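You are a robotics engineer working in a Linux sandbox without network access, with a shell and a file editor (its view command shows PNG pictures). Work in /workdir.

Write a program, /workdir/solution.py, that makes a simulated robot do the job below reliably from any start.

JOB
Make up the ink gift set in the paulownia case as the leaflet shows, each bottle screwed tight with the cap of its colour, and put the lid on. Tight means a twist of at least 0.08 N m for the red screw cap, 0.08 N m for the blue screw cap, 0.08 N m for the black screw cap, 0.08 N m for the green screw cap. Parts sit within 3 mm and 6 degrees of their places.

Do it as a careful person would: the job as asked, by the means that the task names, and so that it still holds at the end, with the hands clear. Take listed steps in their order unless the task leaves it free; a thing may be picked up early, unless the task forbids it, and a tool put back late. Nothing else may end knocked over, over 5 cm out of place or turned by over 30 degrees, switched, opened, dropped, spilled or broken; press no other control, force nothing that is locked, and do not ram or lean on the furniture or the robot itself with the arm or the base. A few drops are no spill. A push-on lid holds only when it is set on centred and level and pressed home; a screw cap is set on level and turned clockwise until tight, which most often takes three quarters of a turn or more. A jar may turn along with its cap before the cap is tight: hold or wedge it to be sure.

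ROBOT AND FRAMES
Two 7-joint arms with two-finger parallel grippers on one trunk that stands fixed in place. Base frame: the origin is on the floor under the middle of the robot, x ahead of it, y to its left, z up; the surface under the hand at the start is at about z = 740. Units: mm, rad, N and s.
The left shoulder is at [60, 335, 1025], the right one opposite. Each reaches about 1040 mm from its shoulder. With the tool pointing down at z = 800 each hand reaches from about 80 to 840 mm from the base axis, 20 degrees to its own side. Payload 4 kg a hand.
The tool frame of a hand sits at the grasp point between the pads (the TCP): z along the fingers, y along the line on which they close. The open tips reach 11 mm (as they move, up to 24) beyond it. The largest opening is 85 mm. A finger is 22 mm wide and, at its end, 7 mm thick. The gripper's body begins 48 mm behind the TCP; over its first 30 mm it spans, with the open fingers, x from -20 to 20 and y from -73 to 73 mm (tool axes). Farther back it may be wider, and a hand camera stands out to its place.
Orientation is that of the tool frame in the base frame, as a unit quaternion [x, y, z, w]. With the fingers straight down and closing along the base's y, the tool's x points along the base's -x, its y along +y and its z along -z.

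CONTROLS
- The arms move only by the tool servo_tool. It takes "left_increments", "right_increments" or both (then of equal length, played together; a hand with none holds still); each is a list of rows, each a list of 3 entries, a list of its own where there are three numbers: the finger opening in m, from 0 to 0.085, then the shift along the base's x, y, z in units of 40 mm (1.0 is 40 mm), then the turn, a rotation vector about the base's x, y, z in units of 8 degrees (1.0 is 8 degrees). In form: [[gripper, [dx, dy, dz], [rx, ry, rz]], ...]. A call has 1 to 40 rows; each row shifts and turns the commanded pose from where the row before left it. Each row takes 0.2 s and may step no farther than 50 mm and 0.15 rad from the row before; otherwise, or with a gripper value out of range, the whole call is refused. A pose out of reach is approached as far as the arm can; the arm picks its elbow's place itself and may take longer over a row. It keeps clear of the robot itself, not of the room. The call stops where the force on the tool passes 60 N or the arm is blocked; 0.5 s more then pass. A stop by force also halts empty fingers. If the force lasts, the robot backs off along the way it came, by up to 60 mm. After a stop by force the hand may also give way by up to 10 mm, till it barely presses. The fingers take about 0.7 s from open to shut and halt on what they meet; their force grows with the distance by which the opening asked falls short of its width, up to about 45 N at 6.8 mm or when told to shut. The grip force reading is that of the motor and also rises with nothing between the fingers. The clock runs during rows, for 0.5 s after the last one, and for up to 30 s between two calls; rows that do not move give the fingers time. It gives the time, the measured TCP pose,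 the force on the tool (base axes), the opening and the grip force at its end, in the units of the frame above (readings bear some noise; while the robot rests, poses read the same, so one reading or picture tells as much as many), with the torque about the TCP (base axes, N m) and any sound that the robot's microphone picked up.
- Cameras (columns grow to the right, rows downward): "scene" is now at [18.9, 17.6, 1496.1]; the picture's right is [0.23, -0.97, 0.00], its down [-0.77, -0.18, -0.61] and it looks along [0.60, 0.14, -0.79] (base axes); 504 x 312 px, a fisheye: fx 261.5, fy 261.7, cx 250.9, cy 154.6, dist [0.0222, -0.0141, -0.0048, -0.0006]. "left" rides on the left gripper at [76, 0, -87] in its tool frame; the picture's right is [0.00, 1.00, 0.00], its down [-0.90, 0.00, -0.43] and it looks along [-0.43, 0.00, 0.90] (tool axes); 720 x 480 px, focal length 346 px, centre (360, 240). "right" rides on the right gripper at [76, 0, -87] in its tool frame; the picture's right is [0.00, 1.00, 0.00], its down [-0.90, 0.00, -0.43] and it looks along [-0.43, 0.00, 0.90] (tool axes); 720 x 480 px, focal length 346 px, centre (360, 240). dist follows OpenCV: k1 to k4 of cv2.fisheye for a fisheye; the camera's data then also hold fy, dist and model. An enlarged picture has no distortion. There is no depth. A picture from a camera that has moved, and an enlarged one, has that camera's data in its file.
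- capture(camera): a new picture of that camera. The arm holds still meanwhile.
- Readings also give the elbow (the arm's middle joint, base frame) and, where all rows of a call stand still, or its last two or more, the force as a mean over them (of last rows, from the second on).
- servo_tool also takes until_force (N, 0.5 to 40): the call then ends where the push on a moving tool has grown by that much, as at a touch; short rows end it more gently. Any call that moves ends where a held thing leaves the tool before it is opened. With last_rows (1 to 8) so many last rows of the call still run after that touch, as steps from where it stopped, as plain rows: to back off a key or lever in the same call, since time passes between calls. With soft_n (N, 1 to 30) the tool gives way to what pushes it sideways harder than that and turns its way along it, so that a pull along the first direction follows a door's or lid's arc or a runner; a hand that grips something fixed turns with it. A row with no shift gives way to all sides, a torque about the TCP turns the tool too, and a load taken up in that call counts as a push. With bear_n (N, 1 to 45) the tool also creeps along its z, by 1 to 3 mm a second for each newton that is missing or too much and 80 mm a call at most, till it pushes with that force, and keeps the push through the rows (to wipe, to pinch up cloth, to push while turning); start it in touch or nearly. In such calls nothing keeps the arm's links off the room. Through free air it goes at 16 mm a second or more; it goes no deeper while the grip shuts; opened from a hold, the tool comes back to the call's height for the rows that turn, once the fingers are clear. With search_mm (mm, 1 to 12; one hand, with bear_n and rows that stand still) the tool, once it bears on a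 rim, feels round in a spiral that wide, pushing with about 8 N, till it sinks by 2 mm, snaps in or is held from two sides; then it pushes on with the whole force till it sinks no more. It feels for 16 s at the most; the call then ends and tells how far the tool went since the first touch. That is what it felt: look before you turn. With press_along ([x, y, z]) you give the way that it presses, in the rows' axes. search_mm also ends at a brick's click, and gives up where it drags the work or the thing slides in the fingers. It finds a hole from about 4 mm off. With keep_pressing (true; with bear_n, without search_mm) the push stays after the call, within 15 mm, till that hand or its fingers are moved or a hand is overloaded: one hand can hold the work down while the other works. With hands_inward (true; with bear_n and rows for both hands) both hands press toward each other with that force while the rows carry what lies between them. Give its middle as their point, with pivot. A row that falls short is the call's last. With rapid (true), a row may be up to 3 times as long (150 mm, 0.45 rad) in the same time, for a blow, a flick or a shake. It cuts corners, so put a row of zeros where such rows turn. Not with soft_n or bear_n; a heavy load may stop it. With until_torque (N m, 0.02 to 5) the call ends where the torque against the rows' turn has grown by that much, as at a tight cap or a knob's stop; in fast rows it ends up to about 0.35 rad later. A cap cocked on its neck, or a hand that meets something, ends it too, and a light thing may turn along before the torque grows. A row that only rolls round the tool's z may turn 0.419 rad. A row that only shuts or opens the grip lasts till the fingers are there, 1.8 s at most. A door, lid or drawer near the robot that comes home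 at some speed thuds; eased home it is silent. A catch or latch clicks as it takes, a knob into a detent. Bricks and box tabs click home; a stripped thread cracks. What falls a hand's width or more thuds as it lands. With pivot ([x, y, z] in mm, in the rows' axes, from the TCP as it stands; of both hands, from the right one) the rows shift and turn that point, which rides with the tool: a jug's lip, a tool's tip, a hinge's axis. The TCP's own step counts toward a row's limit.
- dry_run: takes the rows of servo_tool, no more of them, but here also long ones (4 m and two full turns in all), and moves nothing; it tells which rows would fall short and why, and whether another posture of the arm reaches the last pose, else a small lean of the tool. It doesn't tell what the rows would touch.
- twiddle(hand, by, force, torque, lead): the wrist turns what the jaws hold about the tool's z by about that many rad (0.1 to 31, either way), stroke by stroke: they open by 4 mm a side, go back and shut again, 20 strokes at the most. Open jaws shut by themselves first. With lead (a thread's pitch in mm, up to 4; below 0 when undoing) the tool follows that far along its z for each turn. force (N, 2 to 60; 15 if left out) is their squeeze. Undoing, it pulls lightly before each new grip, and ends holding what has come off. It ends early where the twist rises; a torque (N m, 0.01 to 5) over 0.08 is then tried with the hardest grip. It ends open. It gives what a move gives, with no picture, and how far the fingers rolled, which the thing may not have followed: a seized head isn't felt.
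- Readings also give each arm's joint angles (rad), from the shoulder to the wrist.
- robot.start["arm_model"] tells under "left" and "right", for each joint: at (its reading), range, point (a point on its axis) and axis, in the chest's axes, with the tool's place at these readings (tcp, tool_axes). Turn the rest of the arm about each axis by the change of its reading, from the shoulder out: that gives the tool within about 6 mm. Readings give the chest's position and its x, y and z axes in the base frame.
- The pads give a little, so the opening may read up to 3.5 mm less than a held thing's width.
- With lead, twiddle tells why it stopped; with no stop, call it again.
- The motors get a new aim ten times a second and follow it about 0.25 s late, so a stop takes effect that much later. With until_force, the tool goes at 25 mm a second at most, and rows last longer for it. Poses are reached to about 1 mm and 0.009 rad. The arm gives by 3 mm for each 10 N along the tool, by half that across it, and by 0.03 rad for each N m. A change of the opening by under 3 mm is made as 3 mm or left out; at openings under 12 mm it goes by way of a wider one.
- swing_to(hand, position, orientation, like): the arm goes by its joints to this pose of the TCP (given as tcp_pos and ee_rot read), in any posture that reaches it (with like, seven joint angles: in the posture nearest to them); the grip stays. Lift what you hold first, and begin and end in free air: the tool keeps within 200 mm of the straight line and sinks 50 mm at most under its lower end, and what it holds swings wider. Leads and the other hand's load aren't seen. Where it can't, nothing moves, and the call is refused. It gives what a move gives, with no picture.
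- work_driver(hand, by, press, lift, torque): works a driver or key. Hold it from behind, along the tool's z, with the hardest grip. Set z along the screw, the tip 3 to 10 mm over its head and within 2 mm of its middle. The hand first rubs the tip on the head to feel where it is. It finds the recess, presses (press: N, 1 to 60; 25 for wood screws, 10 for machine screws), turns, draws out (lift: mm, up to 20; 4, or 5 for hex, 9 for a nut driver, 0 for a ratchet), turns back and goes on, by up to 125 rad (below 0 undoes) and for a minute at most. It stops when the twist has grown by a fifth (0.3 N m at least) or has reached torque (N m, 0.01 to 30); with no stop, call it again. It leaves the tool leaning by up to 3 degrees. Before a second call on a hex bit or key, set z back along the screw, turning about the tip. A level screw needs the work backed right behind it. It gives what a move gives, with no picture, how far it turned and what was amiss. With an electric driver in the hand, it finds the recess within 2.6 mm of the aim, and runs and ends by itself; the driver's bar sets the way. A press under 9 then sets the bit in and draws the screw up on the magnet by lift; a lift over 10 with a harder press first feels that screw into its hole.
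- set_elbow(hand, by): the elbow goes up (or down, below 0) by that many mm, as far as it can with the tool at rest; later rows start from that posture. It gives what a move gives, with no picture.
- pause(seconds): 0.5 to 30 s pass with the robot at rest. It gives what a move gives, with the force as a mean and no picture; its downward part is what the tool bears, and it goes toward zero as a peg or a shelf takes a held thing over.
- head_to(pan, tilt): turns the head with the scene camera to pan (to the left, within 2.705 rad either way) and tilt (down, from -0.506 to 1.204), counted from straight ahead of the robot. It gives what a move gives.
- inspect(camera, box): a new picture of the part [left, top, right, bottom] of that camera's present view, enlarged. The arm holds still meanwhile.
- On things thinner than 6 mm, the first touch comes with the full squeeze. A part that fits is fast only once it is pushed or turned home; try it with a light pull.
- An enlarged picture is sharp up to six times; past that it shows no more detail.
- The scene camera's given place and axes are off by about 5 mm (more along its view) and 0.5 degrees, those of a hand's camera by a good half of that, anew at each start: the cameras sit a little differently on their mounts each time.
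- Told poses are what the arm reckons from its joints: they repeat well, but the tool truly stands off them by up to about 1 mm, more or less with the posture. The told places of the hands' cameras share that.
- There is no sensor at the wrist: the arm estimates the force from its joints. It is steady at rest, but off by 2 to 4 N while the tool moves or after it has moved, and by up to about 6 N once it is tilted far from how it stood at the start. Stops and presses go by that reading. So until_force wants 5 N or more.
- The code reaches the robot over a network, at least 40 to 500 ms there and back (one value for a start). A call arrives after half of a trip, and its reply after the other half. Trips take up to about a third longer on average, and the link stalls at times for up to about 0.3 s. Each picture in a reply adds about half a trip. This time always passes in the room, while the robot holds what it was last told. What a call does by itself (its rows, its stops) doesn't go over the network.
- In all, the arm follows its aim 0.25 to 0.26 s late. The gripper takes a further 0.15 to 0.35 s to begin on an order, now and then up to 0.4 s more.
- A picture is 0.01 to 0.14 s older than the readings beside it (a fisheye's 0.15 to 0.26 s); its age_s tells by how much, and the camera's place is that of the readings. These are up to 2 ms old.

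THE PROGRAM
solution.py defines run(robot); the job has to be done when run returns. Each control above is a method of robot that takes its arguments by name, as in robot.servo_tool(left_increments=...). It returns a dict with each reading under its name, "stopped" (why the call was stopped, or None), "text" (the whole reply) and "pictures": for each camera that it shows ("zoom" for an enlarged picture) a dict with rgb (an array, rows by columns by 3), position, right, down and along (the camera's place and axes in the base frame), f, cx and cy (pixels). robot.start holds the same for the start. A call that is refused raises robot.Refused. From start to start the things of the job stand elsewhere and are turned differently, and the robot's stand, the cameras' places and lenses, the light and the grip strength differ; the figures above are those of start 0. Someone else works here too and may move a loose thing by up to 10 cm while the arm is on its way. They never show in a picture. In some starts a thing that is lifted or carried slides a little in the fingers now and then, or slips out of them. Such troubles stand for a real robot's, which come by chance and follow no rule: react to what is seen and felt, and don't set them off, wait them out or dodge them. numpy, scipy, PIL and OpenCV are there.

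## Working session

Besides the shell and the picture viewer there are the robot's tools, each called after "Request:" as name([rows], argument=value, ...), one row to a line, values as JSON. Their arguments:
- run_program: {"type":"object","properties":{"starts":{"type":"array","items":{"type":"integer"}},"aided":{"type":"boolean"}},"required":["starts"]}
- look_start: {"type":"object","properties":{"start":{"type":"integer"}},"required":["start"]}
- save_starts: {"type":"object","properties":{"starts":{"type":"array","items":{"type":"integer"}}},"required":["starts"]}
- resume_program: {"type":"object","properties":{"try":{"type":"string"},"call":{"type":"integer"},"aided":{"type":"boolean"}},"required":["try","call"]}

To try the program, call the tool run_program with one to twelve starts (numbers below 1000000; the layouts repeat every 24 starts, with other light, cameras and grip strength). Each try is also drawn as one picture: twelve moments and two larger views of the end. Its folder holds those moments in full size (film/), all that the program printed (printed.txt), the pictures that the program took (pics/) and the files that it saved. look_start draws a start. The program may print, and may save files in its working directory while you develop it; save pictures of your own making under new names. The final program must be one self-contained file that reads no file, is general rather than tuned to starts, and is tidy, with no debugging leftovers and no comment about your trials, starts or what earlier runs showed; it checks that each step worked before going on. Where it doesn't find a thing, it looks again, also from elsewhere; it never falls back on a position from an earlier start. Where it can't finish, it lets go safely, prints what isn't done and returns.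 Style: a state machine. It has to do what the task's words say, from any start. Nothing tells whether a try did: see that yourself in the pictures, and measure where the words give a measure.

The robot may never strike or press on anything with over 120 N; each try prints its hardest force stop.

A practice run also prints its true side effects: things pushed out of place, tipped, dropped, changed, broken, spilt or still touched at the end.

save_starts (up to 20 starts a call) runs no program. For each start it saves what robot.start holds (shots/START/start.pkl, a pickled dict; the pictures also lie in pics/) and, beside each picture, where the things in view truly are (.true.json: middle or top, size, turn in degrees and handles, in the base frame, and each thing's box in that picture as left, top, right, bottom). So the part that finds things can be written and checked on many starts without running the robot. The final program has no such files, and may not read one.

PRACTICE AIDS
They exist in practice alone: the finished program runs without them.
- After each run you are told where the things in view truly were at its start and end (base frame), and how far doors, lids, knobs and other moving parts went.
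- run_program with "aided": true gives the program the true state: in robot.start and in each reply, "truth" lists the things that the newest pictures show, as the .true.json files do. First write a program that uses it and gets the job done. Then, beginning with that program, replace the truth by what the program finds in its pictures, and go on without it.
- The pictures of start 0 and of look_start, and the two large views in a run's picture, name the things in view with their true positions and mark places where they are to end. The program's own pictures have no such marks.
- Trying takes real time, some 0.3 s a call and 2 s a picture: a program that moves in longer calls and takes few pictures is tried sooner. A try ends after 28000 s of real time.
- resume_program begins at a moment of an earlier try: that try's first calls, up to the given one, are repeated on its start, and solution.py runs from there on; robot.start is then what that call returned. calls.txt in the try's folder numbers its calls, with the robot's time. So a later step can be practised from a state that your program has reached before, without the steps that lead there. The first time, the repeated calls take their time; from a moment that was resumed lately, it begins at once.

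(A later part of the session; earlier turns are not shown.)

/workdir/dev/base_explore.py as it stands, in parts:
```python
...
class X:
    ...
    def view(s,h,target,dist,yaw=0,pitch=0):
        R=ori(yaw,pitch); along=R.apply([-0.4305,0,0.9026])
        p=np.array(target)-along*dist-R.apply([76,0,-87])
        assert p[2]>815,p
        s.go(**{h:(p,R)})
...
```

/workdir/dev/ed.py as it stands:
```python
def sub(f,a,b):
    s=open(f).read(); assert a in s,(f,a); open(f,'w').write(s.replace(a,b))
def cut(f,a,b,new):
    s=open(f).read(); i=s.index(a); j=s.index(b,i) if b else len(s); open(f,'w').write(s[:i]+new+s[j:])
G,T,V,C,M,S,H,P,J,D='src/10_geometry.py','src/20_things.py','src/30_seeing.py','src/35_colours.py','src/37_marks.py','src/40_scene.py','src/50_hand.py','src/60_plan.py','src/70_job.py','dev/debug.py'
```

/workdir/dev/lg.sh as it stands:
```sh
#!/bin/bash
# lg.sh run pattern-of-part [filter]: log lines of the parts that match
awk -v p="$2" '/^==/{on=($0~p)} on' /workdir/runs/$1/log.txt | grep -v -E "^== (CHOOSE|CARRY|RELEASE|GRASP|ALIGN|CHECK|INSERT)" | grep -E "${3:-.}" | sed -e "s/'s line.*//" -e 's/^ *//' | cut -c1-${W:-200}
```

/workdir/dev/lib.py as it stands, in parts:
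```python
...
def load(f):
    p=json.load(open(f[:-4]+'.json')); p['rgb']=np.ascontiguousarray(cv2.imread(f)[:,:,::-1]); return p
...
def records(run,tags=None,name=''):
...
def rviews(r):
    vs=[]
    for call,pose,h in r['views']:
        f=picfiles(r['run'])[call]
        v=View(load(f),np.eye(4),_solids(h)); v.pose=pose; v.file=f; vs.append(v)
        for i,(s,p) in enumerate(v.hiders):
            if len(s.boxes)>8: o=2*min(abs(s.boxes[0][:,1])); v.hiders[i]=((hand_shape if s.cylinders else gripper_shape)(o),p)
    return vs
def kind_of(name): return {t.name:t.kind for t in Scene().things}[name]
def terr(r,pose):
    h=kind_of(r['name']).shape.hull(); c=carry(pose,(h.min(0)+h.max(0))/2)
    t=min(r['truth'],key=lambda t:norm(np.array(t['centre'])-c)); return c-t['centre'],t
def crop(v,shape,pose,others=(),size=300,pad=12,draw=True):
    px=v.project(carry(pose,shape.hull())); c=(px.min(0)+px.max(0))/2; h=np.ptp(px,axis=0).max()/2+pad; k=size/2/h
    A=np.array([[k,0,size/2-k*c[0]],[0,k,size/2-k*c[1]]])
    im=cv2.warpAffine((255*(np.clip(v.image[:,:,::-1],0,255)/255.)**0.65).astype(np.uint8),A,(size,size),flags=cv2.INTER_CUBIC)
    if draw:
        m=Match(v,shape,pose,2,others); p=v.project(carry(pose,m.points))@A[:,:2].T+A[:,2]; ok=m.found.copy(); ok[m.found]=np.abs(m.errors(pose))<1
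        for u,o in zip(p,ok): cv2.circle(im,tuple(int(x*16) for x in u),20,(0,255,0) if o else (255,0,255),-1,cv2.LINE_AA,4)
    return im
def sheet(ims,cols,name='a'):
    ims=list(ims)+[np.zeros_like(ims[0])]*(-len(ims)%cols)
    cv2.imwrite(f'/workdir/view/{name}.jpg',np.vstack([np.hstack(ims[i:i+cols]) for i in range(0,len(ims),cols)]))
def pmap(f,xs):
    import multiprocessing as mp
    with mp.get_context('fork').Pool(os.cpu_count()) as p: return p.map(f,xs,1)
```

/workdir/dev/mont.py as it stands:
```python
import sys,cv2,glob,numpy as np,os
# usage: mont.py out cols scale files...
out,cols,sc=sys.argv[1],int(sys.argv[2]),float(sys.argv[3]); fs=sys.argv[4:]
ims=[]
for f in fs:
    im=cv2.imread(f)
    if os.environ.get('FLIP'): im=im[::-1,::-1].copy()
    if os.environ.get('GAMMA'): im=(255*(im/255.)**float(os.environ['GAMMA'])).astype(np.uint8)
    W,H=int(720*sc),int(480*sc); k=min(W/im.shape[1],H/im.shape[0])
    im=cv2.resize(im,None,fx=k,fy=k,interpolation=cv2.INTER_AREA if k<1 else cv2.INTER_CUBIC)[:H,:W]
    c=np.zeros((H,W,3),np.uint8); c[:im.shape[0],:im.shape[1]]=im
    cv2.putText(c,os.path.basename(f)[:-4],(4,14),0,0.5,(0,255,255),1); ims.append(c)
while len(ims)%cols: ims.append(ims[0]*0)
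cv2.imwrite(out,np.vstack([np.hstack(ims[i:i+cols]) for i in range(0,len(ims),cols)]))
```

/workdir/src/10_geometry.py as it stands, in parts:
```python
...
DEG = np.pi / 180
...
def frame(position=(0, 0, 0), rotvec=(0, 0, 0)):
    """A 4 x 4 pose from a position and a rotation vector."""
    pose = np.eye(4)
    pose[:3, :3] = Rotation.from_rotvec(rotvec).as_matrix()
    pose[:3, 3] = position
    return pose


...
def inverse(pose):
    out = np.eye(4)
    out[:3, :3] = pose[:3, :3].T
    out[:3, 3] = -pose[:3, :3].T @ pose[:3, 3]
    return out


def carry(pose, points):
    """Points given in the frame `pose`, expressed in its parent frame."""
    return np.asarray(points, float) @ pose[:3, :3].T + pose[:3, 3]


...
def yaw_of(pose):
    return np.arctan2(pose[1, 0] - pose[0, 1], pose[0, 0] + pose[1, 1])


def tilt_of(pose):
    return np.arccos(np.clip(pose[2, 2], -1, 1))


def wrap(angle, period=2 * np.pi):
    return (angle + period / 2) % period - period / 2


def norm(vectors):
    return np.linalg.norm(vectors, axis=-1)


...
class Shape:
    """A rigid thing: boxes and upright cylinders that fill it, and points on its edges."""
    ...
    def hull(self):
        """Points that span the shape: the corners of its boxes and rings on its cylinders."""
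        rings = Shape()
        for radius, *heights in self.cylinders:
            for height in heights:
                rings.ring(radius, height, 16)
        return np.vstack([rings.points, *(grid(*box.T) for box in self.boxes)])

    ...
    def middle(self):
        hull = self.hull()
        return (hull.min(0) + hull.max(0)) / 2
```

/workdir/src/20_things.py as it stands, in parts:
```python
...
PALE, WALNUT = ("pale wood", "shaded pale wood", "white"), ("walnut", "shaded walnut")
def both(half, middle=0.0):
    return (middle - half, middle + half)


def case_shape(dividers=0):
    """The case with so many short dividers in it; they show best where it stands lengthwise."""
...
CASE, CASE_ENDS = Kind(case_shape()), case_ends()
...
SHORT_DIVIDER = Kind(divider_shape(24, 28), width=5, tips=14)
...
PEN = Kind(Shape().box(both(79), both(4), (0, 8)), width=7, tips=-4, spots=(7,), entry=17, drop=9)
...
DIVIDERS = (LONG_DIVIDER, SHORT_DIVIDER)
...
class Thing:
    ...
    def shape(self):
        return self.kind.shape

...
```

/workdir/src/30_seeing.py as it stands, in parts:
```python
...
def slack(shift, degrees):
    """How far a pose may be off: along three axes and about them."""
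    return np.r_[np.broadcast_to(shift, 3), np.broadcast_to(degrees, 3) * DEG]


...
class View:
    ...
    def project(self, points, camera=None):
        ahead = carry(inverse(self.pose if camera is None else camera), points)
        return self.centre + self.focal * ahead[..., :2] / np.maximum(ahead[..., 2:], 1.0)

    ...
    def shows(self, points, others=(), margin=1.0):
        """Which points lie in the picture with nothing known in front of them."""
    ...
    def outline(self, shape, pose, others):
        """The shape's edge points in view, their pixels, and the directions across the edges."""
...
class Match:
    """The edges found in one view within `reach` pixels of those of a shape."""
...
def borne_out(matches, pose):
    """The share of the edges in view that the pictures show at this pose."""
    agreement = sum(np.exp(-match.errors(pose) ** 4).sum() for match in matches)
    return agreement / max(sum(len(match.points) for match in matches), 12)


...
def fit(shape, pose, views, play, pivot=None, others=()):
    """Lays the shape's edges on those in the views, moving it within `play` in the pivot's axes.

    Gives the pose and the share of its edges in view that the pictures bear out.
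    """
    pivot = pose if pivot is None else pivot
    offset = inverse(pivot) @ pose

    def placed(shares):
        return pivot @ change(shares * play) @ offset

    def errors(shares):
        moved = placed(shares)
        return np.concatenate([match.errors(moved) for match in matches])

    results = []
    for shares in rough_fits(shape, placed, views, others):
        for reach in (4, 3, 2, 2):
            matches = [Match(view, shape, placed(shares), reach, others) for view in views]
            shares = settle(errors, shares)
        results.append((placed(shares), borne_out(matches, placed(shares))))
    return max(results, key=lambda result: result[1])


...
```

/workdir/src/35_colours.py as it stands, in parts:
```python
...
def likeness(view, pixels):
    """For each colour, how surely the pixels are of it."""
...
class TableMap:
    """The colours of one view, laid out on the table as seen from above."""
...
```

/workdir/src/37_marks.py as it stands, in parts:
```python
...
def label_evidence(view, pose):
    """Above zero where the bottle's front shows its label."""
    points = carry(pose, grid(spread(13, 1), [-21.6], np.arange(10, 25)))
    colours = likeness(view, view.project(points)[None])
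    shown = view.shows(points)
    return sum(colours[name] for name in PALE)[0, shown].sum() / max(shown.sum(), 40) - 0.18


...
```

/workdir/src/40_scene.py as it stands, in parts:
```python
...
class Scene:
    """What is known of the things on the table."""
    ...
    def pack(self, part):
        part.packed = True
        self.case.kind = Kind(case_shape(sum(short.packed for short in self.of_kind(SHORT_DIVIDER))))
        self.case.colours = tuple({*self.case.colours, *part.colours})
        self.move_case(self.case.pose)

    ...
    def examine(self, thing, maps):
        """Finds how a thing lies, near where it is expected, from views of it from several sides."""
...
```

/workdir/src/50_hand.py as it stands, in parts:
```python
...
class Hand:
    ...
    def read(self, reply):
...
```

```bash
cd /workdir; python3 dev/mont.py view/a.jpg 3 0.6 runs/022_start30/d297_anchor.jpg runs/022_start30/d309_anchor.jpg runs/022_start30/d320_inhand.jpg; for s in 24 30 33; do echo "# $s"; W=110 dev/lg.sh 022_start$s ' lid ' '^ *(ends|anchor|dip|wiggled|down|pushed)' | awk '/^anchor/{printf "A%s,%s(%s) ",$2,$3,$8} /^ends/{printf "e%s ",$2} /^(dip|wig|down|push)/{printf "%s=%s ",$1,$2}' | cut -c1-1300; echo; done
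```

```text
# 24
A[0.77,1.38(0.94) e0.95 A[0.43,-0.04(0.77) e0.98 A[0.39,-0.15(0.72) e0.97 dip=6.98 wiggled=5.15 dip=3.75 dip=5.16 dip=3.94 wiggled=3.21 dip=3.08 dip=5.76 dip=3.95 wiggled=3.05 dip=3.69 dip=4.72 dip=3.85 wiggled=3.19 dip=3.70 dip=5.03 dip=3.54 wiggled=3.66 dip=5.15 A[0.80,-0.14(0.73) e0.91 dip=6.84 wiggled=4.75 dip=3.36 A[0.42,-0.63(0.91) e0.98 A[1.52,-0.12(0.69) e0.76 A[-1.36,0.22(1.00) e0.98 dip=8.97 wiggled=7.69 A[2.97,0.31(0.61) e0.20 A[-0.32,0.39(0.97) e0.99 A[0.75,0.11(0.62) e0.92 A[0.09,0.01(0.95) e0.93 dip=8.20 wiggled=6.15 dip=4.59 dip=5.65 dip=5.61 wiggled=4.41 dip=4.72 A[1.64,2.13(0.91) e0.52 A[-0.38,0.34(0.96) e0.98 A[0.42,-3.68(0.86) e0.42 A[-0.25,0.26(0.97) e0.99 A[0.22,0.13(0.91) e0.97 A[0.58,-0.07(0.71) e0.93 dip=7.59 wiggled=6.50 dip=3.97 dip=3.44 dip=5.44 dip=3.61 wiggled=3.25 dip=3.12 A[1.39,2.20(0.88) e0.52 A[-0.24,0.44(1.00) e0.99 A[0.12,0.06(0.99) e0.99 dip=4.62 dip=3.49 wiggled=3.26 dip=3.58 A[0.90,0.30(0.90) e0.99 dip=6.81 wiggled=5.40 dip=3.88 A[1.57,1.57(0.90) e0.49 A[-0.32,0.27(0.97) e0.99 A[0.22,-0.13(0.87) e0.98 dip=5.01 dip=3.84 wiggled=3.14 dip=2.95 dip=4.97 dip=3.17 wiggled=3.08 dip=3.28 A[0.08,0.00(0.94) e0.97 dip=9.20 wiggled=6.60 dip=4.39 dip=3.97 dip=5.55 dip=3.92 wiggled=3.80 dip=3.49 A[1.26,0.89(0.61) e0.68 dip=6.89 wiggled=6.25 dip=3.89 dip=3

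# 30
A[0.28,0.12(0.91) e0.96 A[2.48,-0.25(0.76) e0.58 A[-0.28,0.36(0.87) e0.95 A[0.21,-0.13(0.93) e0.97 A[0.02,-0.04(0.97) e0.99 dip=7.21 wiggled=4.98 dip=4.52 dip=4.72 dip=4.21 wiggled=3.83 dip=5.93 dip=5.42 dip=4.36 wiggled=4.43 A[1.70,0.44(0.92) e0.93 dip=5.87 dip=4.33 dip=4.05 wiggled=3.19 A[-0.48,0.92(0.89) e0.93 dip=6.10 dip=4.87 dip=4.63 wiggled=3.43 dip=5.85 dip=5.26 dip=3.81 wiggled=4.19 dip=4.05 A[-0.60,-0.45(0.87) e1.00 A[0.00,-0.04(0.90) e1.00 dip=4.78 dip=4.34 wiggled=4.19 dip=4.77 A[1.82,0.04(0.73) e0.55 A[-0.24,0.07(0.87) e0.99 A[0.31,0.15(0.86) e0.94 dip=5.94 dip=4.33 wiggled=3.71 A[0.80,0.93(0.93) e0.97 dip=6.17 A[-0.31,-0.24(0.83) e0.94 dip=7.22 wiggled=5.19 dip=4.60 dip=5.11 dip=4.13 wiggled=3.80 A[1.21,0.24(0.94) e0.96 dip=5.94 dip=4.71 dip=4.38 wiggled=3.72 dip=5.49 dip=5.42 dip=4.06 wiggled=3.57 dip=4.22 dip=5.27 dip=4.27 wiggled=4.18 dip=4.31 A[0.62,-0.00(0.88) e1.00 A[3.13,1.81(0.77) e0.47 A[-0.21,0.04(0.88) e0.99 A[-0.03,-0.02(0.91) e0.99 A[0.14,0.11(0.89) e0.92 dip=7.23 wiggled=6.08 dip=4.43 dip=4.46 dip=4.64 wiggled=4.41 dip=4.24 dip=5.36 dip=4.16 wiggled=4.02 dip=4.32 dip=5.06 dip=4.14 wiggled=3.72 dip=4.10 dip=5.51 dip=4.91 wiggled=4.29 dip=4.19 dip=4.96 dip=4.43 wiggled=4.62 dip=4.45 A[-0.08,-0.44(0.88) e1.00 A[2.61,1.01(0.81) e0.47 A[-0.41,0.27(0.92) e0.

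# 33
A[-0.21,-2.30(0.80) e0.42 A[-0.25,-0.07(0.88) e0.95 A[0.25,4.61(0.82) e0.27 A[-0.24,-0.04(0.87) e0.95 A[0.15,-0.04(0.90) e0.98 dip=5.18 dip=3.89 wiggled=3.42 dip=4.08 A[-0.06,0.10(0.84) e1.00 dip=6.93 wiggled=5.23 dip=3.59 A[1.06,-0.23(0.75) e0.68 dip=6.17 wiggled=4.53 dip=4.20 A[0.34,-0.04(0.82) e0.94 dip=6.80 wiggled=5.29 dip=3.84 A[1.34,-0.11(0.67) e0.84 dip=6.09 wiggled=5.26 dip=4.57 A[0.34,-0.10(0.74) e1.00 dip=6.24 wiggled=5.10 dip=3.67 A[0.49,-1.18(0.84) e0.95 A[0.04,-0.04(0.82) e0.99 dip=4.27 dip=3.94 wiggled=3.17 dip=3.80 A[0.17,0.07(0.77) e0.97 dip=6.30 wiggled=4.83 dip=3.39 A[0.86,-0.07(0.86) e0.93 dip=6.45 wiggled=4.94 dip=3.82 dip=5.64 dip=4.18 wiggled=3.23 dip=3.90 A[2.86,1.15(0.69) e0.56 A[-0.09,0.12(0.83) e0.95 A[0.35,-0.08(0.74) e0.99 A[0.29,-0.03(0.81) e0.85 dip=6.51 wiggled=5.11 dip=3.12 A[-0.04,-0.54(0.86) e0.95 dip=6.18 wiggled=4.89 dip=3.99 A[1.03,0.76(0.66) e0.55 A[-0.19,0.44(0.90) e0.99 A[0.79,-0.71(0.72) e0.56 A[-0.07,0.32(0.89) e1.00 A[0.52,-0.37(0.74) e0.72 A[-0.29,0.49(0.97) e0.99 dip=8.75 wiggled=6.00 dip=3.87 dip=4.32 A[0.72,-0.49(0.98) e1.00 dip=7.84 wiggled=6.69 dip=4.68 dip=3.97 A[0.89,-0.35(0.77) e0.59 A[-0.07,0.24(0.90) e1.00 A[0.19,0.06(0.85) e0.99 A[0.08,-0.16(0.90) e0.96 dip=6.21 wiggled=5.06 dip=3.54 A[0.13,-0.09(0.93) e0.97 dip=6.63 wiggled
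```

View /workdir/view/a.jpg

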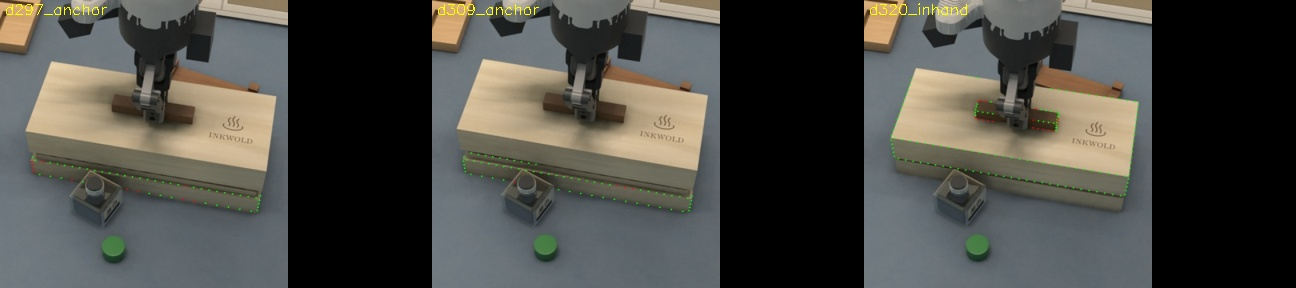

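```bash
cd /workdir; W=140 dev/lg.sh 022_start33 'black bottle' | grep -v -E "^(rough|anchor|register|ends|dip)" | head -50
```

```text
== FIND black bottle call 722 t 1221
locate black bottle 0.58/0.65 [554.4 528.5] 0.58/0.51 [554.6 528.7] T:[0.37 0.47 0.07] yaw 89.5 tilt 0
grasp left [554.4 528.5 800.4] 57.47 [0.00 -0.00 0.00] True
refine [0.47 0.47 0.02 -0.00 -0.00 -0.10] 0.79 T:[0.57 1.10 0.09] yaw 89.4 tilt 0 d217
closed 19.20 [-0.30 -0.40 1.80] [-0.20 -0.31 0.26 0.00 -0.00 0.02]
== PRESENT black bottle call 734 t 1242

SLIP [436.8 264.9 812.2 0.09 0.15 -174.8]
== EXAMINE black bottle call 735 t 1245
TRUTH square black ink bottle [445.0, 309.0, 765.0] -13.00 0
examine 0.73 197 [445.0 310.3 740.5] tilt 1 T:[-0.07 1.03 0.50] yaw 90.4 tilt 0 d218
grasp left [444.8 309.7 800.8] 62.42 [-0.07 -0.62 -0.00] True
refine [0.19 0.70 -0.09 -0.01 0.01 -0.19] 0.76 T:[-0.71 1.37 0.41] yaw 90.2 tilt 0 d219
closed 19.20 [2.10 -0.80 -0.30] [0.05 -0.31 0.15 -0.00 -0.05 0.03]
== PRESENT black bottle call 760 t 1288
inhand [0.62 -0.49 -0.62 0.14 0.04 0.23] 0.71 T:[0.22 0.40 0.23] yaw 179.7 tilt 1 d221
inhand [0.74 -0.61 -1.41 0.10 0.41 0.26] 0.80 T:[0.49 0.43 1.02] yaw 179.7 tilt 1 d223
inhand [0.80 -0.59 -1.31 0.10 0.20 0.33] 0.78 T:[0.48 0.42 0.91] yaw 179.6 tilt 1 d225
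front -0.18
inhand [-0.85 0.49 -0.69 0.02 0.07 -0.18] 0.76 T:[0.13 0.80 1.91] yaw -89.6 tilt 0 d228
inhand [-1.71 0.08 0.21 -0.03 0.92 0.46] 0.84 T:[0.64 1.27 1.03] yaw -90.3 tilt 0 d230
inhand [-1.73 0.04 0.25 -0.01 0.94 0.47] 0.84 T:[0.69 1.27 0.99] yaw -90.3 tilt 0 d232
front -0.18
inhand [0.43 1.17 0.19 -0.10 0.01 -0.93] 0.83 T:[0.58 0.25 1.44] yaw 0.3 tilt 1 d235
inhand [0.47 1.21 0.20 -0.12 -0.01 -0.96] 0.84 T:[0.56 0.30 1.43] yaw 0.3 tilt 1 d237
inhand [2.44 0.61 -0.55 0.03 -3.08 -0.41] 0.66 T:[-0.53 -0.11 2.21] yaw -0.2 tilt 1 d239
front -0.18
inhand [1.40 -0.56 -0.11 -0.02 -0.03 0.59] 0.83 T:[0.44 1.08 0.41] yaw 89.7 tilt 1 d242
inhand [1.79 -0.59 -0.51 0.00 -0.55 0.74] 0.88 T:[0.45 1.31 0.82] yaw 89.5 tilt 1 d244
inhand [1.79 -0.59 -0.52 0.00 -0.55 0.77] 0.88 T:[0.45 1.31 0.82] yaw 89.5 tilt 1 d246
front -0.18
inhand [0.19 -0.31 -0.32 -0.02 -0.11 0.06] 0.85 T:[-0.12 1.06 0.83] yaw 90.0 tilt 1 d249
inhand [0.41 -0.33 -0.60 -0.02 -0.70 0.02] 0.87 T:[-0.14 1.09 1.10] yaw 90.0 tilt 1 d251
down 1.03 [0.57 0.20 1.00 0.07 0.01 -0.02] [-1.40 -0.70 6.60] [0.25 0.25 0.06]
seated [-0.15 0.37 0.12 0.27 0.70 -0.21] 0.75 T:[-0.04 1.97 0.87] yaw 89.9 tilt 0 d254
seated [-0.34 0.27 0.11 0.14 0.98 -0.24] 0.76 T:[-0.08 2.03 0.85] yaw 89.8 tilt 0 d256
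```

```bash
cd /workdir; python3 dev/mont.py view/a.jpg 4 0.7 runs/022_start33/d{222,229,236,243}_inhand.jpg; cat dev/lib.py; ls dev
```

```text
# offline helpers: loads the sources and stored pictures
import glob,json,os,time,sys
for _f in sorted(glob.glob('/workdir/src/*.py')): exec(compile(open(_f).read(),_f,'exec'))
np.set_printoptions(precision=2,suppress=True,linewidth=170)
def load(f):
    p=json.load(open(f[:-4]+'.json')); p['rgb']=np.ascontiguousarray(cv2.imread(f)[:,:,::-1]); return p
_M=np.eye(4); _a=np.radians(25.5); _M[:3,:3]=np.c_[[0,1,0],[-np.cos(_a),0,-np.sin(_a)],[-np.sin(_a),0,np.cos(_a)]]; _M[:3,3]=[76.3,0,-86.4]
def view_of(f,opening=12,err=np.eye(4)):
    v=View(load(f),err,[]); v.file=f
    if v.told[2,3]<1400: v.tool=v.told@inverse(_M); v.hiders=[(gripper_shape(opening),v.tool)]
    return v
def canvas(v,k=2,gamma=0.75):
    return cv2.resize((255*(np.clip(v.image[:,:,::-1],0,255)/255.)**gamma).astype(np.uint8),None,fx=k,fy=k,interpolation=cv2.INTER_CUBIC)
def dots(im,px,k,col,r=1):
    for u in px: cv2.circle(im,tuple(int(round(((x+.5)*k-.5)*16)) for x in np.clip(u,-1e4,1e4)),int(16*r),col,-1,cv2.LINE_AA,4)
def overlay(v,shape,pose,k=2,im=None,others=()):
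    im=canvas(v,k) if im is None else im
    m=Match(v,shape,pose,2,others); px=v.project(carry(pose,m.points)); ok=m.found.copy(); ok[m.found]=np.abs(m.errors(pose))<1
    dots(im,px[ok],k,(0,255,0)); dots(im,px[~ok],k,(0,0,255)); return im
def six(p): return np.r_[p[:3,3],rotvec_of(p)/DEG]
def xyw(p): return np.r_[p[:3,3],yaw_of(p)/DEG]
def truth(k):
    T={}
    for c in ('scene','left','right'):
        for t in json.load(open(f'/workdir/shots/{k}/pics/000_{c}.true.json'))['things']:
            n=t['name']
            if n=='short divider': n+=str(t['centre'])
            T[n]=upright(*t['centre'][:2],t['foot_top_z'][0],t['yaw']*DEG)
    if 'long divider' in T: T['rack']=T['long divider']@frame((0,-30,-8))
    if 'gift glass pen' in T: T['rest']=T['gift glass pen']@frame((-9,0,0)); T['rest'][2,3]=740
    return T
import pickle
def trace(*a): pass
def _shape(b,c):
    s=Shape(); s.boxes,s.cylinders=b,c; return s
def _solids(o): return [(_shape(b,c),p) for b,c,p in o]
def records(run,tags=None,name=''):
    out=[]; f=open(f'/workdir/runs/{run}/fits.pkl','rb'); last=None
    while True:
        try: r=pickle.load(f)
        except EOFError: break
        if tags and r['tag'] not in tags or name not in r['name']: continue
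        key=(r['tag'],r['name'],r['views'][0][0])
        if key==last: out[-1]['poses'].append(r['pose']); continue
        last=key; r['run']=run; r['poses']=[r['pose']]; r['others']=_solids(r['others']); out.append(r)
    return out
@functools.lru_cache(None)
def picfiles(run):
    calls=[int(l.split()[0]) for l in open(f'/workdir/runs/{run}/calls.txt') if 'capture' in l or 'inspect' in l]
    fs=sorted((f for f in glob.glob(f'/workdir/runs/{run}/pics/*.png') if '/000_' not in f),key=lambda f:int(os.path.basename(f).split('_')[0]))
    assert len(fs)==len(calls),(len(fs),len(calls)); return dict(zip(calls,fs))
def rviews(r):
    vs=[]
    for call,pose,h in r['views']:
        f=picfiles(r['run'])[call]
        v=View(load(f),np.eye(4),_solids(h)); v.pose=pose; v.file=f; vs.append(v)
        for i,(s,p) in enumerate(v.hiders):
            if len(s.boxes)>8: o=2*min(abs(s.boxes[0][:,1])); v.hiders[i]=((hand_shape if s.cylinders else gripper_shape)(o),p)
    return vs
def kind_of(name): return {t.name:t.kind for t in Scene().things}[name]
def terr(r,pose):
    h=kind_of(r['name']).shape.hull(); c=carry(pose,(h.min(0)+h.max(0))/2)
    t=min(r['truth'],key=lambda t:norm(np.array(t['centre'])-c)); return c-t['centre'],t
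def crop(v,shape,pose,others=(),size=300,pad=12,draw=True):
    px=v.project(carry(pose,shape.hull())); c=(px.min(0)+px.max(0))/2; h=np.ptp(px,axis=0).max()/2+pad; k=size/2/h
    A=np.array([[k,0,size/2-k*c[0]],[0,k,size/2-k*c[1]]])
    im=cv2.warpAffine((255*(np.clip(v.image[:,:,::-1],0,255)/255.)**0.65).astype(np.uint8),A,(size,size),flags=cv2.INTER_CUBIC)
    if draw:
        m=Match(v,shape,pose,2,others); p=v.project(carry(pose,m.points))@A[:,:2].T+A[:,2]; ok=m.found.copy(); ok[m.found]=np.abs(m.errors(pose))<1
        for u,o in zip(p,ok): cv2.circle(im,tuple(int(x*16) for x in u),20,(0,255,0) if o else (255,0,255),-1,cv2.LINE_AA,4)
    return im
def sheet(ims,cols,name='a'):
    ims=list(ims)+[np.zeros_like(ims[0])]*(-len(ims)%cols)
    cv2.imwrite(f'/workdir/view/{name}.jpg',np.vstack([np.hstack(ims[i:i+cols]) for i in range(0,len(ims),cols)]))
def pmap(f,xs):
    import multiprocessing as mp
    with mp.get_context('fork').Pool(os.cpu_count()) as p: return p.map(f,xs,1)
_resume.py
base_explore.py
build.sh
debug.py
ed.py
fitcase.py
fitgen.py
fix1.npy
layout.py
lg.sh
lib.py
mont.py
montage0.py
reach.py
resume.sh
stats.py
sum.sh
t2.py
t3.py
t_cal.py
t_dims.py
t_ends.py
t_fk.py
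t_gain.py
t_glint.py
t_leaf.py
t_lid.py
t_over.py
t_pen.py
t_plan.py
t_refine.py
t_search.py
t_seat.py
t_slide.py
t_survey.py
t_tones.py
topview.py
v0.py
x_cfg.py
x_drop.py
x_elbow.py
x_screw.py
x_screw2.py
x_stop.py
x_swing.py
x_until_cup.py
```

View /workdir/view/a.jpg

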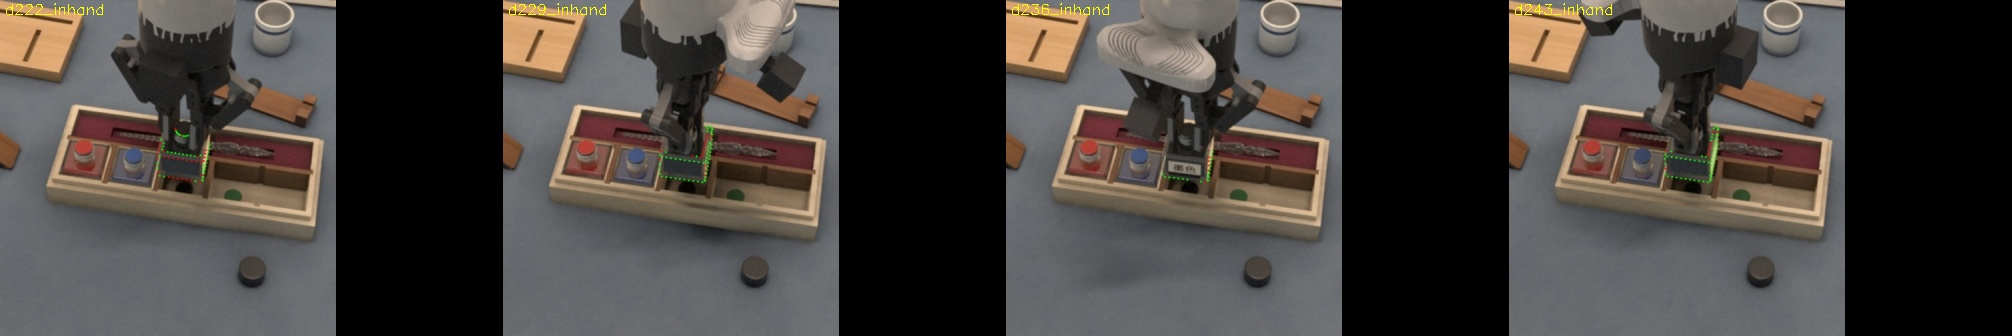

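```bash
cd /workdir; export OMP_NUM_THREADS=1 OPENBLAS_NUM_THREADS=1; cp -r src src_022; python3 - <<'E'
exec(open('dev/ed.py').read())
sub(M,'''    colours = likeness(view, view.project(points)[None])
    shown = view.shows(points)
    return sum(colours[name] for name in PALE)[0, shown].sum() / max(shown.sum(), 40) - 0.18''','''    colours = likeness(view, view.project(points)[None])
    return sum(colours[name] for name in PALE).mean() - 0.18''')
E
cat > dev/t_label.py <<'E'
exec(open('/workdir/dev/lib.py').read())
def one(run):
    out=[]
    try: R=records(run,('inhand',),'bottle')
    except Exception as e: return out
    for r in R:
        if not r['truth']: continue
        v=rviews(r)[1]; p=r['poses'][min(1,len(r['poses'])-1)]
        e,t=terr(r,p); front=abs(wrap(yaw_of(p)-t['yaw']*DEG))<0.5
        out.append((front,label_evidence(v,p),run,r['name'],r['views'][1][0],len(r['poses'])))
    return out
runs=[os.path.basename(d) for a in sys.argv[1:] for d in sorted(glob.glob(f'/workdir/runs/{a}*'))]
A=[x for o in pmap(one,runs) for x in o if x[5]==3]
P=sorted(x[1:] for x in A if x[0]); N=sorted(x[1:] for x in A if not x[0])
print(len(P),len(N)); [print('front %.2f'%x[0],x[1:]) for x in P[:5]]; [print('other %.2f'%x[0],x[1:]) for x in N[-5:]]; print(np.median([x[0] for x in P]))
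E
python3 dev/t_label.py 017 018 019 022
```

```text
109 171
front 0.02 ('022_start27', 'red bottle', 320, 3)
front 0.06 ('022_start27', 'blue bottle', 388, 3)
front 0.06 ('022_start31', 'red bottle', 482, 3)
front 0.06 ('019_start9', 'green bottle', 448, 3)
front 0.08 ('019_start11', 'blue bottle', 348, 3)
other -0.16 ('022_start25', 'red bottle', 1492, 3)
other -0.16 ('022_start24', 'blue bottle', 741, 3)
other -0.16 ('022_start24', 'red bottle', 666, 3)
other -0.16 ('022_start25', 'blue bottle', 2029, 3)
other -0.16 ('022_start24', 'red bottle', 654, 3)
0.2707826
```

```bash
cd /workdir; export OMP_NUM_THREADS=1 OPENBLAS_NUM_THREADS=1; python3 - <<'E'
exec(open('dev/ed.py').read())
sub(M,".mean() - 0.18",".mean() - 0.1")
E
cat > dev/t_anchor.py <<'E'
exec(open('/workdir/dev/lib.py').read())
_rf=rough_fits
def rf0(*a):
    yield np.zeros(6)
    yield from _rf(*a)
def one(run):
    global rough_fits
    out=[]
    for r in records(run,('anchor',)):
        if r['views'][0][1][2,3]<1400: continue
        v=rviews(r); sh=case_shape(4); row=[]
        for rough_fits in (_rf,rf0):
            rough,s0=fit(sh,r['guess'],v,slack((7,7,1.5),(0.2,0.2,4)),r['pivot'],r['others'])
            here,s=fit(sh,rough,v,slack(1.5,(0.2,0.2,0.5)),r['pivot'],r['others'])
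            row+=[s,borne_out([Match(v[0],CASE_ENDS,here,2,r['others'])],here),norm((inverse(r['guess'])@here)[:2,3])]
        out.append((run,r['views'][0][0],np.array(row),len(v[0].outline(sh,here,r['others'])[0])))
    return out
for o in pmap(one,sys.argv[1:]):
    A=np.array([x[2] for x in o]); print(o[0][0],len(o),(A[:,1]<0.6).sum(),(A[:,4]<0.6).sum(),A.mean(0))
    for x in [x for x in o if x[2][4]<0.7][:6]: print('  ',x[1:])
E
python3 dev/t_anchor.py 022_start24 022_start30 022_start33 022_start26
```

```text
022_start24 43 7 0 [0.86 0.86 1.1  0.91 0.98 0.56]
022_start30 32 7 0 [0.85 0.87 0.99 0.88 0.97 0.52]
022_start33 34 8 0 [0.82 0.83 0.95 0.87 0.97 0.37]
022_start26 16 1 1 [0.83 0.93 1.37 0.84 0.93 1.37]
   (1389, array([0.73, 0.5 , 1.23, 0.73, 0.5 , 1.23]), 130)
```

```bash
cd /workdir; python3 - <<'E'
exec(open('dev/ed.py').read())
sub(V,"    for shares in rough_fits(shape, placed, views, others):","    for shares in (np.zeros(6), *rough_fits(shape, placed, views, others)):")
E
W=150 dev/lg.sh 022_start26 'short divider 3' | grep -v -E "^(rough|anchor|register|ends|inhand|dip|seated|locate|TRUTH)" | sed -n 6,30p; echo; W=150 dev/lg.sh 022_start35 'short divider 1' | grep -v -E "^(rough|anchor|register|ends|inhand|dip|seated|locate|TRUTH)" | sed -n 6,24p
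```

```text
== PRESENT short divider 3 call 227 t 385

SLIP [441.0 229.7 813.6 -0.03 -0.36 -28.5]
== EXAMINE short divider 3 call 228 t 388
examine 0.93 319 [490.5 261.8 741.2] tilt 88 T:[0.03 -0.73 -0.44] yaw 179.8 tilt 90 d072
examine 0.90 295 [477.4 234.8 742.1] tilt 92 T:[-0.08 -0.73 -0.32] yaw -179.5 tilt 90 d073
grasp left [484.0 248.3 762.6] 154.29 [-0.00 0.00 0.00] False
refine [0.64 0.02 -0.07 -0.00 -0.00 0.51] 0.99 T:[-0.52 -0.39 -0.46] yaw -179.7 tilt 90 d074
closed 30.00 [0.70 0.40 2.70] [-0.07 -0.18 0.85 -0.08 0.17 0.04]
== HAND_OVER short divider 3 call 251 t 429
== STAGE short divider 3 call 251 t 429
stopped in row 12 (left hand): FORCE
staged [410.2 40.2 741.6 -25.3 -112.8 113.2] [0.80 1.00 0.20]
== FIND short divider 3 call 256 t 441
refine [-0.24 1.20 0.00 0.00 -0.00 0.03] 0.88 T:[-1.02 0.51 -1.56] yaw -179.7 tilt 90 d075
grasp left [404.0 26.5 761.9] 154.46 [-0.00 0.00 0.00] False
refine [-0.10 -0.99 0.23 0.00 -0.00 0.08] 1.00 T:[-1.03 0.27 -0.57] yaw -179.7 tilt 90 d076
closed 30.00 [1.40 0.90 -0.20] [-0.40 0.21 0.41 -0.11 0.10 0.13]
== HAND_OVER short divider 3 call 268 t 462
== STAGE short divider 3 call 268 t 462
stopped in row 12 (left hand): FORCE
staged [410.2 39.9 741.5 -25.4 -113.3 113.0] [0.10 0.60 1.10]
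== FIND short divider 3 call 273 t 472
refine [0.02 0.74 -0.12 0.00 0.00 -0.41] 0.92 T:[-0.19 0.52 -1.31] yaw 179.1 tilt 90 d077
grasp left [403.8 26.5 762.0] 154.59 [-0.00 0.00 0.00] False

== PRESENT short divider 1 call 135 t 241

SLIP [648.0 457.1 813.0 -0.16 -0.10 -47.3]
== EXAMINE short divider 1 call 136 t 244
examine 0.88 273 [655.6 500.3 741.8] tilt 91 T:[-0.02 0.39 -0.49] yaw 179.9 tilt 90 d040
examine 0.88 268 [644.4 472.5 741.3] tilt 89 T:[0.00 0.36 -0.46] yaw 180.0 tilt 90 d041
grasp left [650.0 486.4 762.8] 158.01 [-0.00 0.00 -0.00] False
refine [-0.54 0.64 0.02 -0.00 0.00 -0.33] 1.00 T:[-0.51 0.63 -1.13] yaw -0.2 tilt 90 d042
closed 29.90 [-0.60 -1.40 3.20] [-0.58 0.26 1.58 -0.18 0.01 -0.15]
== HAND_OVER short divider 1 call 160 t 288
== STAGE short divider 1 call 160 t 288
stopped in row 12 (left hand): FORCE
staged [410.3 40.2 740.9 -88.7 17.3 -17.4] [-0.70 -1.80 1.60]
== FIND short divider 1 call 165 t 302
refine [0.26 0.28 0.03 0.00 -0.00 -0.09] 0.99 T:[-0.80 1.03 -1.41] yaw -0.3 tilt 90 d043
grasp left [416.2 54.0 762.1] 157.85 [-0.00 0.00 0.00] False
refine [-0.35 -0.57 0.29 -0.00 -0.00 -0.10] 1.00 T:[-1.01 1.43 -0.84] yaw -0.4 tilt 90 d044
closed 29.90 [-1.80 0.10 5.40] [-0.45 -0.19 0.92 -0.16 -0.10 0.24]
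== HAND_OVER short divider 1 call 177 t 325
```

```bash
cd /workdir; for r in runs/0[01]*; do [ -f $r/log.txt ] && awk -v r=$(basename $r) '/^==/{s=$0} /SLIP|left the tool/{print r, s, substr($0,1,110)}' $r/log.txt; done | cut -c1-200; ls runs | cut -c1-3 | uniq -c | awk '{printf "%s:%s ",$2,$1}'; echo; for r in runs/02*; do awk -v r=$(basename $r) '/^==/{s=$0} /left the tool/{print r, s}' $r/log.txt; done
```

```text
009_start0 == CARRY short divider 3 call 102 t 203    left joints allow a turn about the tool's z of: [3.491, -3.491] / stopped in row 1 (left hand): the held th
010_start22 == GRASP short divider 4 call 121 t 245    stopped in row 3 (left hand): the held thing left the tool; the commanded pose is now the measured one
010_start22 == GRASP pen bed call 143 t 278    stopped in row 3 (right hand): the held thing left the tool; the commanded pose is now the measured one
012_start22 == CARRY short divider 4 call 127 t 218    stopped in row 1 (left hand): the held thing left the tool; the commanded pose is now the measured one
019_start12 == ALIGN short divider 1 call 98 t 182    stopped in row 6 (left hand): the held thing left the tool; the commanded pose is now the measured one
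019_start12 == RECOVER short divider 1 call 99 t 185    SLIP [439.6 173.6 817.9 0.75 0.90 -84.3]
019_start22 == PRESENT pen bed call 268 t 455    stopped in row 7 (right hand): the held thing left the tool; the commanded pose is now the measured one
019_start22 == RECOVER pen bed call 269 t 457    SLIP [596.4 -116.8 815.1 -0.27 -0.14 -91.3]
019_start23 == PRESENT blue bottle call 337 t 550    stopped in row 11 (right hand): the held thing left the tool; the commanded pose is now the measured one
019_start23 == RECOVER blue bottle call 338 t 552    SLIP [520.8 -39.3 814.9 -0.10 -0.05 -2.26]
019_start23 == PRESENT black bottle call 387 t 623    stopped in row 4 (left hand): the held thing left the tool; the commanded pose is now the measured one
019_start23 == RECOVER black bottle call 388 t 624    SLIP [456.4 317.3 816.3 0.39 -0.03 162.1]
019_start23 == PRESENT green bottle call 436 t 691    stopped in row 5 (left hand): the held thing left the tool; the commanded pose is now the measured one
019_start23 == RECOVER green bottle call 437 t 693    SLIP [470.1 82.4 816.0 0.34 0.42 158.1]
002:1 004:1 005:1 006:1 007:1 008:10 009:1 010:3 011:1 012:3 013:1 014:1 015:1 016:6 017:6 018:1 019:12 020:1 021:3 022:12 
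022_start24 == PRESENT short divider 4 call 417 t 757
022_start24 == STAGE blue cap call 968 t 1741
022_start24 == GRASP lid call 1572 t 2633
022_start24 == FIND_CASE lid call 1693 t 2796
022_start28 == GRASP long divider call 88 t 194
022_start32 == PRESENT red bottle call 598 t 1035
022_start32 == GRASP lid call 1049 t 1832
```

```bash
cd /workdir; export OMP_NUM_THREADS=1 OPENBLAS_NUM_THREADS=1; cat dev/t_gain.py | head -30; cat > dev/exrec.py <<'E'
# the distinct drops of some runs, with the truth of the dropped part
exec(open('/workdir/dev/lib.py').read())
def scene_from(r):
    s=Scene()
    for t,(p,k) in zip(s.things,r['things']): t.pose=p
    for t,(p,k) in zip(s.things,r['things']):
        if k: s.pack(t)
    return s,next(t for t in s.things if t.name==r['name'])
def true_of(r):
    s,part=scene_from(r); key=part.name.rstrip(' 1234').split()+(['glass'] if part.name=='pen' else [])
    T=[t for t in r['truth'] if all(k in t['name'] for k in key)]
    O=[carry(o.pose,o.shape.middle()) for o in s.things if o is not part and o.kind is part.kind and o.pose is not None and part.kind is SHORT_DIVIDER]
    T=[t for t in T if all(norm(o-t['centre'])>8 for o in O)] or T
    return min(T,key=lambda t:norm(t['centre']-r['guess'][:3,3]),default=None)
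def drops(prefixes):
    out=[]
    for run in [os.path.basename(d) for a in prefixes for d in sorted(glob.glob(f'/workdir/runs/{a}*'))]:
        last=None
        for i,r in enumerate(records(run,('examine',))):
            t=r['T']=true_of(r); r['id']=f'{run[:3]}.{run[9:]}.{i}'
            if t is None or last and last[0]==r['name'] and norm(np.array(last[1])-t['centre'])<5: continue
            last=(r['name'],t['centre']); out.append(r)
    return out
def pick(id):
    a,b,i=id.split('.'); r=records(f'{a}_start{b}',('examine',))[int(i)]; r['T']=true_of(r); r['id']=id; return r
E
cat > dev/t_exam.py <<'E'
exec(open('/workdir/dev/exrec.py').read())
def one(r):
    s,part=scene_from(r); t0=time.time(); vs=rviews(r)[:3]; ok=s.examine(part,[TableMap(v) for v in vs]); T=r['T']
    e=norm(carry(part.pose,part.shape.middle())-T['centre']); tilt=tilt_of(part.pose)/DEG; tt=T.get('tilt') or 0
    dt=abs(tilt-tt) if part.kind not in DIVIDERS else abs(abs(tilt-90)-abs(tt-90))
    if part.kind is PEN: dt=0
    good=ok and e<4 and dt<8
    return good,r['id'],part.pose if ok else None,f"{r['id']} {r['name']} {T['centre']} tilt {tt}: {'found' if ok else 'NONE'} err {e:.1f} tilt {tilt:.0f} moved {norm((T['centre']-r['guess'][:3,3])[:2]):.0f} {time.time()-t0:.0f}s"
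A=sys.argv[1:]; R=[pick(a) for a in A] if '.' in A[0] else [r for r in drops(A) if os.environ.get('N','') in r['name']]
out=pmap(one,R)
for g,i,p,l in out:
    if not g or '.' in A[0]: print('ok ' if g else 'BAD',l)
print(sum(o[0] for o in out),'of',len(out))
try: P=pickle.load(open('/workdir/dev/exposes.pkl','rb'))
except Exception: P={}
P.update({i:p for g,i,p,l in out if g}); pickle.dump(P,open('/workdir/dev/exposes.pkl','wb'))
E
sed -i "s/R=\[pick(a) for a in A\] if '.' in A\[0\] else \[r for r in drops(A) if /&r['name']!='pen' and /" dev/t_exam.py; time timeout 570 python3 dev/t_exam.py 022
```

```text
exec(open('/workdir/dev/lib.py').read())
ims=[]
for a in sys.argv[1:]:
    run,k=a.split(':'); r=records(run,['examine'])[int(k)]; th={t.name:t for t in Scene().things}[r['name']]
    vs=rviews(r); row=[];row2=[]
    for v in vs:
        im=canvas(v,1); h,w=im.shape[:2]; pix=np.dstack(np.meshgrid(np.arange(w),np.arange(h))).astype(float)
        L=likeness(v,pix); own=sum(L[c] for c in th.colours)+0*L['table']
        row.append(cv2.resize(im,(480,320))); row2.append(cv2.resize(np.uint8(255*np.dstack([L['table']*.6,own,own])),(480,320)))
    ims+=row+(row2 if th.colours else [])
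sheet(ims,4,'gain')
BAD 022.24.3 short divider 2 [677.0, 324.0, 768.0] tilt 16: found err 69.5 tilt 81 moved 2 8s
BAD 022.24.7 short divider 4 [656.0, 206.0, 763.0] tilt 0: found err 7.6 tilt 69 moved 3 14s
BAD 022.24.9 short divider 4 [676.0, 325.0, 768.0] tilt 15: found err 118.8 tilt 0 moved 52 8s
BAD 022.24.18 blue cap [429.0, -1.0, 749.0] tilt 178: found err 5.2 tilt 179 moved 145 6s
BAD 022.25.7 short divider 4 [476.0, 5.0, 755.0] tilt 0: found err 202.4 tilt 82 moved 73 4s
BAD 022.25.13 red bottle [552.0, 54.0, 775.0] tilt 0: found err 2.9 tilt 9 moved 20 7s
BAD 022.25.14 red bottle [535.0, 82.0, 774.0] tilt 11: found err 4.4 tilt 12 moved 4 7s
BAD 022.26.3 pen bed [600.0, 4.0, 788.0] tilt 8: NONE err 42.2 tilt 0 moved 23 7s
BAD 022.26.4 red bottle [467.0, 182.0, 761.0] tilt 90: NONE err 88.9 tilt 0 moved 47 10s
BAD 022.27.0 long divider [746.0, 228.0, 793.0] tilt 0: found err 71.3 tilt 69 moved 15 6s
BAD 022.27.1 short divider 3 [755.0, 214.0, 763.0] tilt 0: NONE err 27.5 tilt 126 moved 31 14s
BAD 022.27.2 pen bed [587.0, -154.0, 784.0] tilt 14: NONE err 46.0 tilt 0 moved 23 7s
BAD 022.27.9 lid [646.0, -119.0, 813.0] tilt 13: NONE err 40.8 tilt 0 moved 32 11s
BAD 022.28.0 long divider [568.0, -22.0, 778.0] tilt 8: found err 14.0 tilt 33 moved 29 7s
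BAD 022.28.3 lid [606.0, -82.0, 805.0] tilt 27: NONE err 59.7 tilt 0 moved 50 7s
BAD 022.29.0 long divider [691.0, 174.0, 762.0] tilt 90: found err 6.8 tilt 84 moved 66 7s
BAD 022.29.6 lid [555.0, 106.0, 797.0] tilt 3: found err 14.9 tilt 177 moved 12 4s
BAD 022.30.5 blue bottle [533.0, 144.0, 789.0] tilt 22: found err 15.0 tilt 159 moved 6 5s
BAD 022.30.6 black bottle [475.0, 151.0, 765.0] tilt 0: found err 3.1 tilt 13 moved 38 9s
BAD 022.31.0 long divider [559.0, 58.0, 776.0] tilt 8: found err 11.2 tilt 8 moved 10 7s
BAD 022.31.6 black bottle [720.0, 325.0, 783.0] tilt 0: found err 20.0 tilt 173 moved 51 9s
BAD 022.31.11 lid [560.0, 24.0, 811.0] tilt 9: NONE err 36.8 tilt 0 moved 25 7s
BAD 022.32.4 pen bed [571.0, -32.0, 788.0] tilt 1: found err 12.1 tilt 107 moved 31 7s
BAD 022.33.0 long divider [670.0, 311.0, 800.0] tilt 4: NONE err 68.4 tilt 0 moved 63 7s
BAD 022.33.5 short divider 4 [545.0, 295.0, 759.0] tilt 90: found err 159.0 tilt 29 moved 47 10s
BAD 022.33.11 red bottle [627.0, 184.0, 765.0] tilt 0: found err 12.9 tilt 101 moved 16 7s
BAD 022.34.1 pen bed [637.0, -178.0, 757.0] tilt 90: found err 2.4 tilt 99 moved 62 5s
BAD 022.34.5 blue bottle [646.0, 166.0, 765.0] tilt 0: NONE err 77.1 tilt 1 moved 26 2s
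BAD 022.35.5 short divider 4 [469.0, 337.0, 755.0] tilt 0: found err 267.0 tilt 34 moved 113 11s
BAD 022.35.9 pen bed [580.0, -120.0, 771.0] tilt 9: found err 13.9 tilt 99 moved 52 7s
89 of 119
real	5m17.735s
user	9m49.927s
sys	0m29.308s
```

```bash
cd /workdir; export OMP_NUM_THREADS=1 OPENBLAS_NUM_THREADS=1; cat > dev/t_show.py <<'E'
exec(open('/workdir/dev/exrec.py').read())
ims=[]; K=[int(c) for c in os.environ.get('V','0123')]; size=int(os.environ.get('S',230))
for a in sys.argv[1:]:
    r=pick(a); vs=rviews(r); L=max(np.ptp(kind_of(r['name']).shape.hull(),axis=0).max()*0.38,45)
    box=Shape().box(both(L),both(L),both(1))
    for k in K:
        im=crop(vs[k],box,frame(r['T']['centre']),size=size,draw=False); cv2.putText(im,a[4:],(2,12),0,0.45,(0,255,255)); ims.append(im)
sheet(ims,8)
E
python3 dev/t_show.py 022.{24.3,24.7,25.7,33.5,35.5,24.18,26.4,30.5,31.6,33.11,34.5,25.14}
```

```text
(no output)
```

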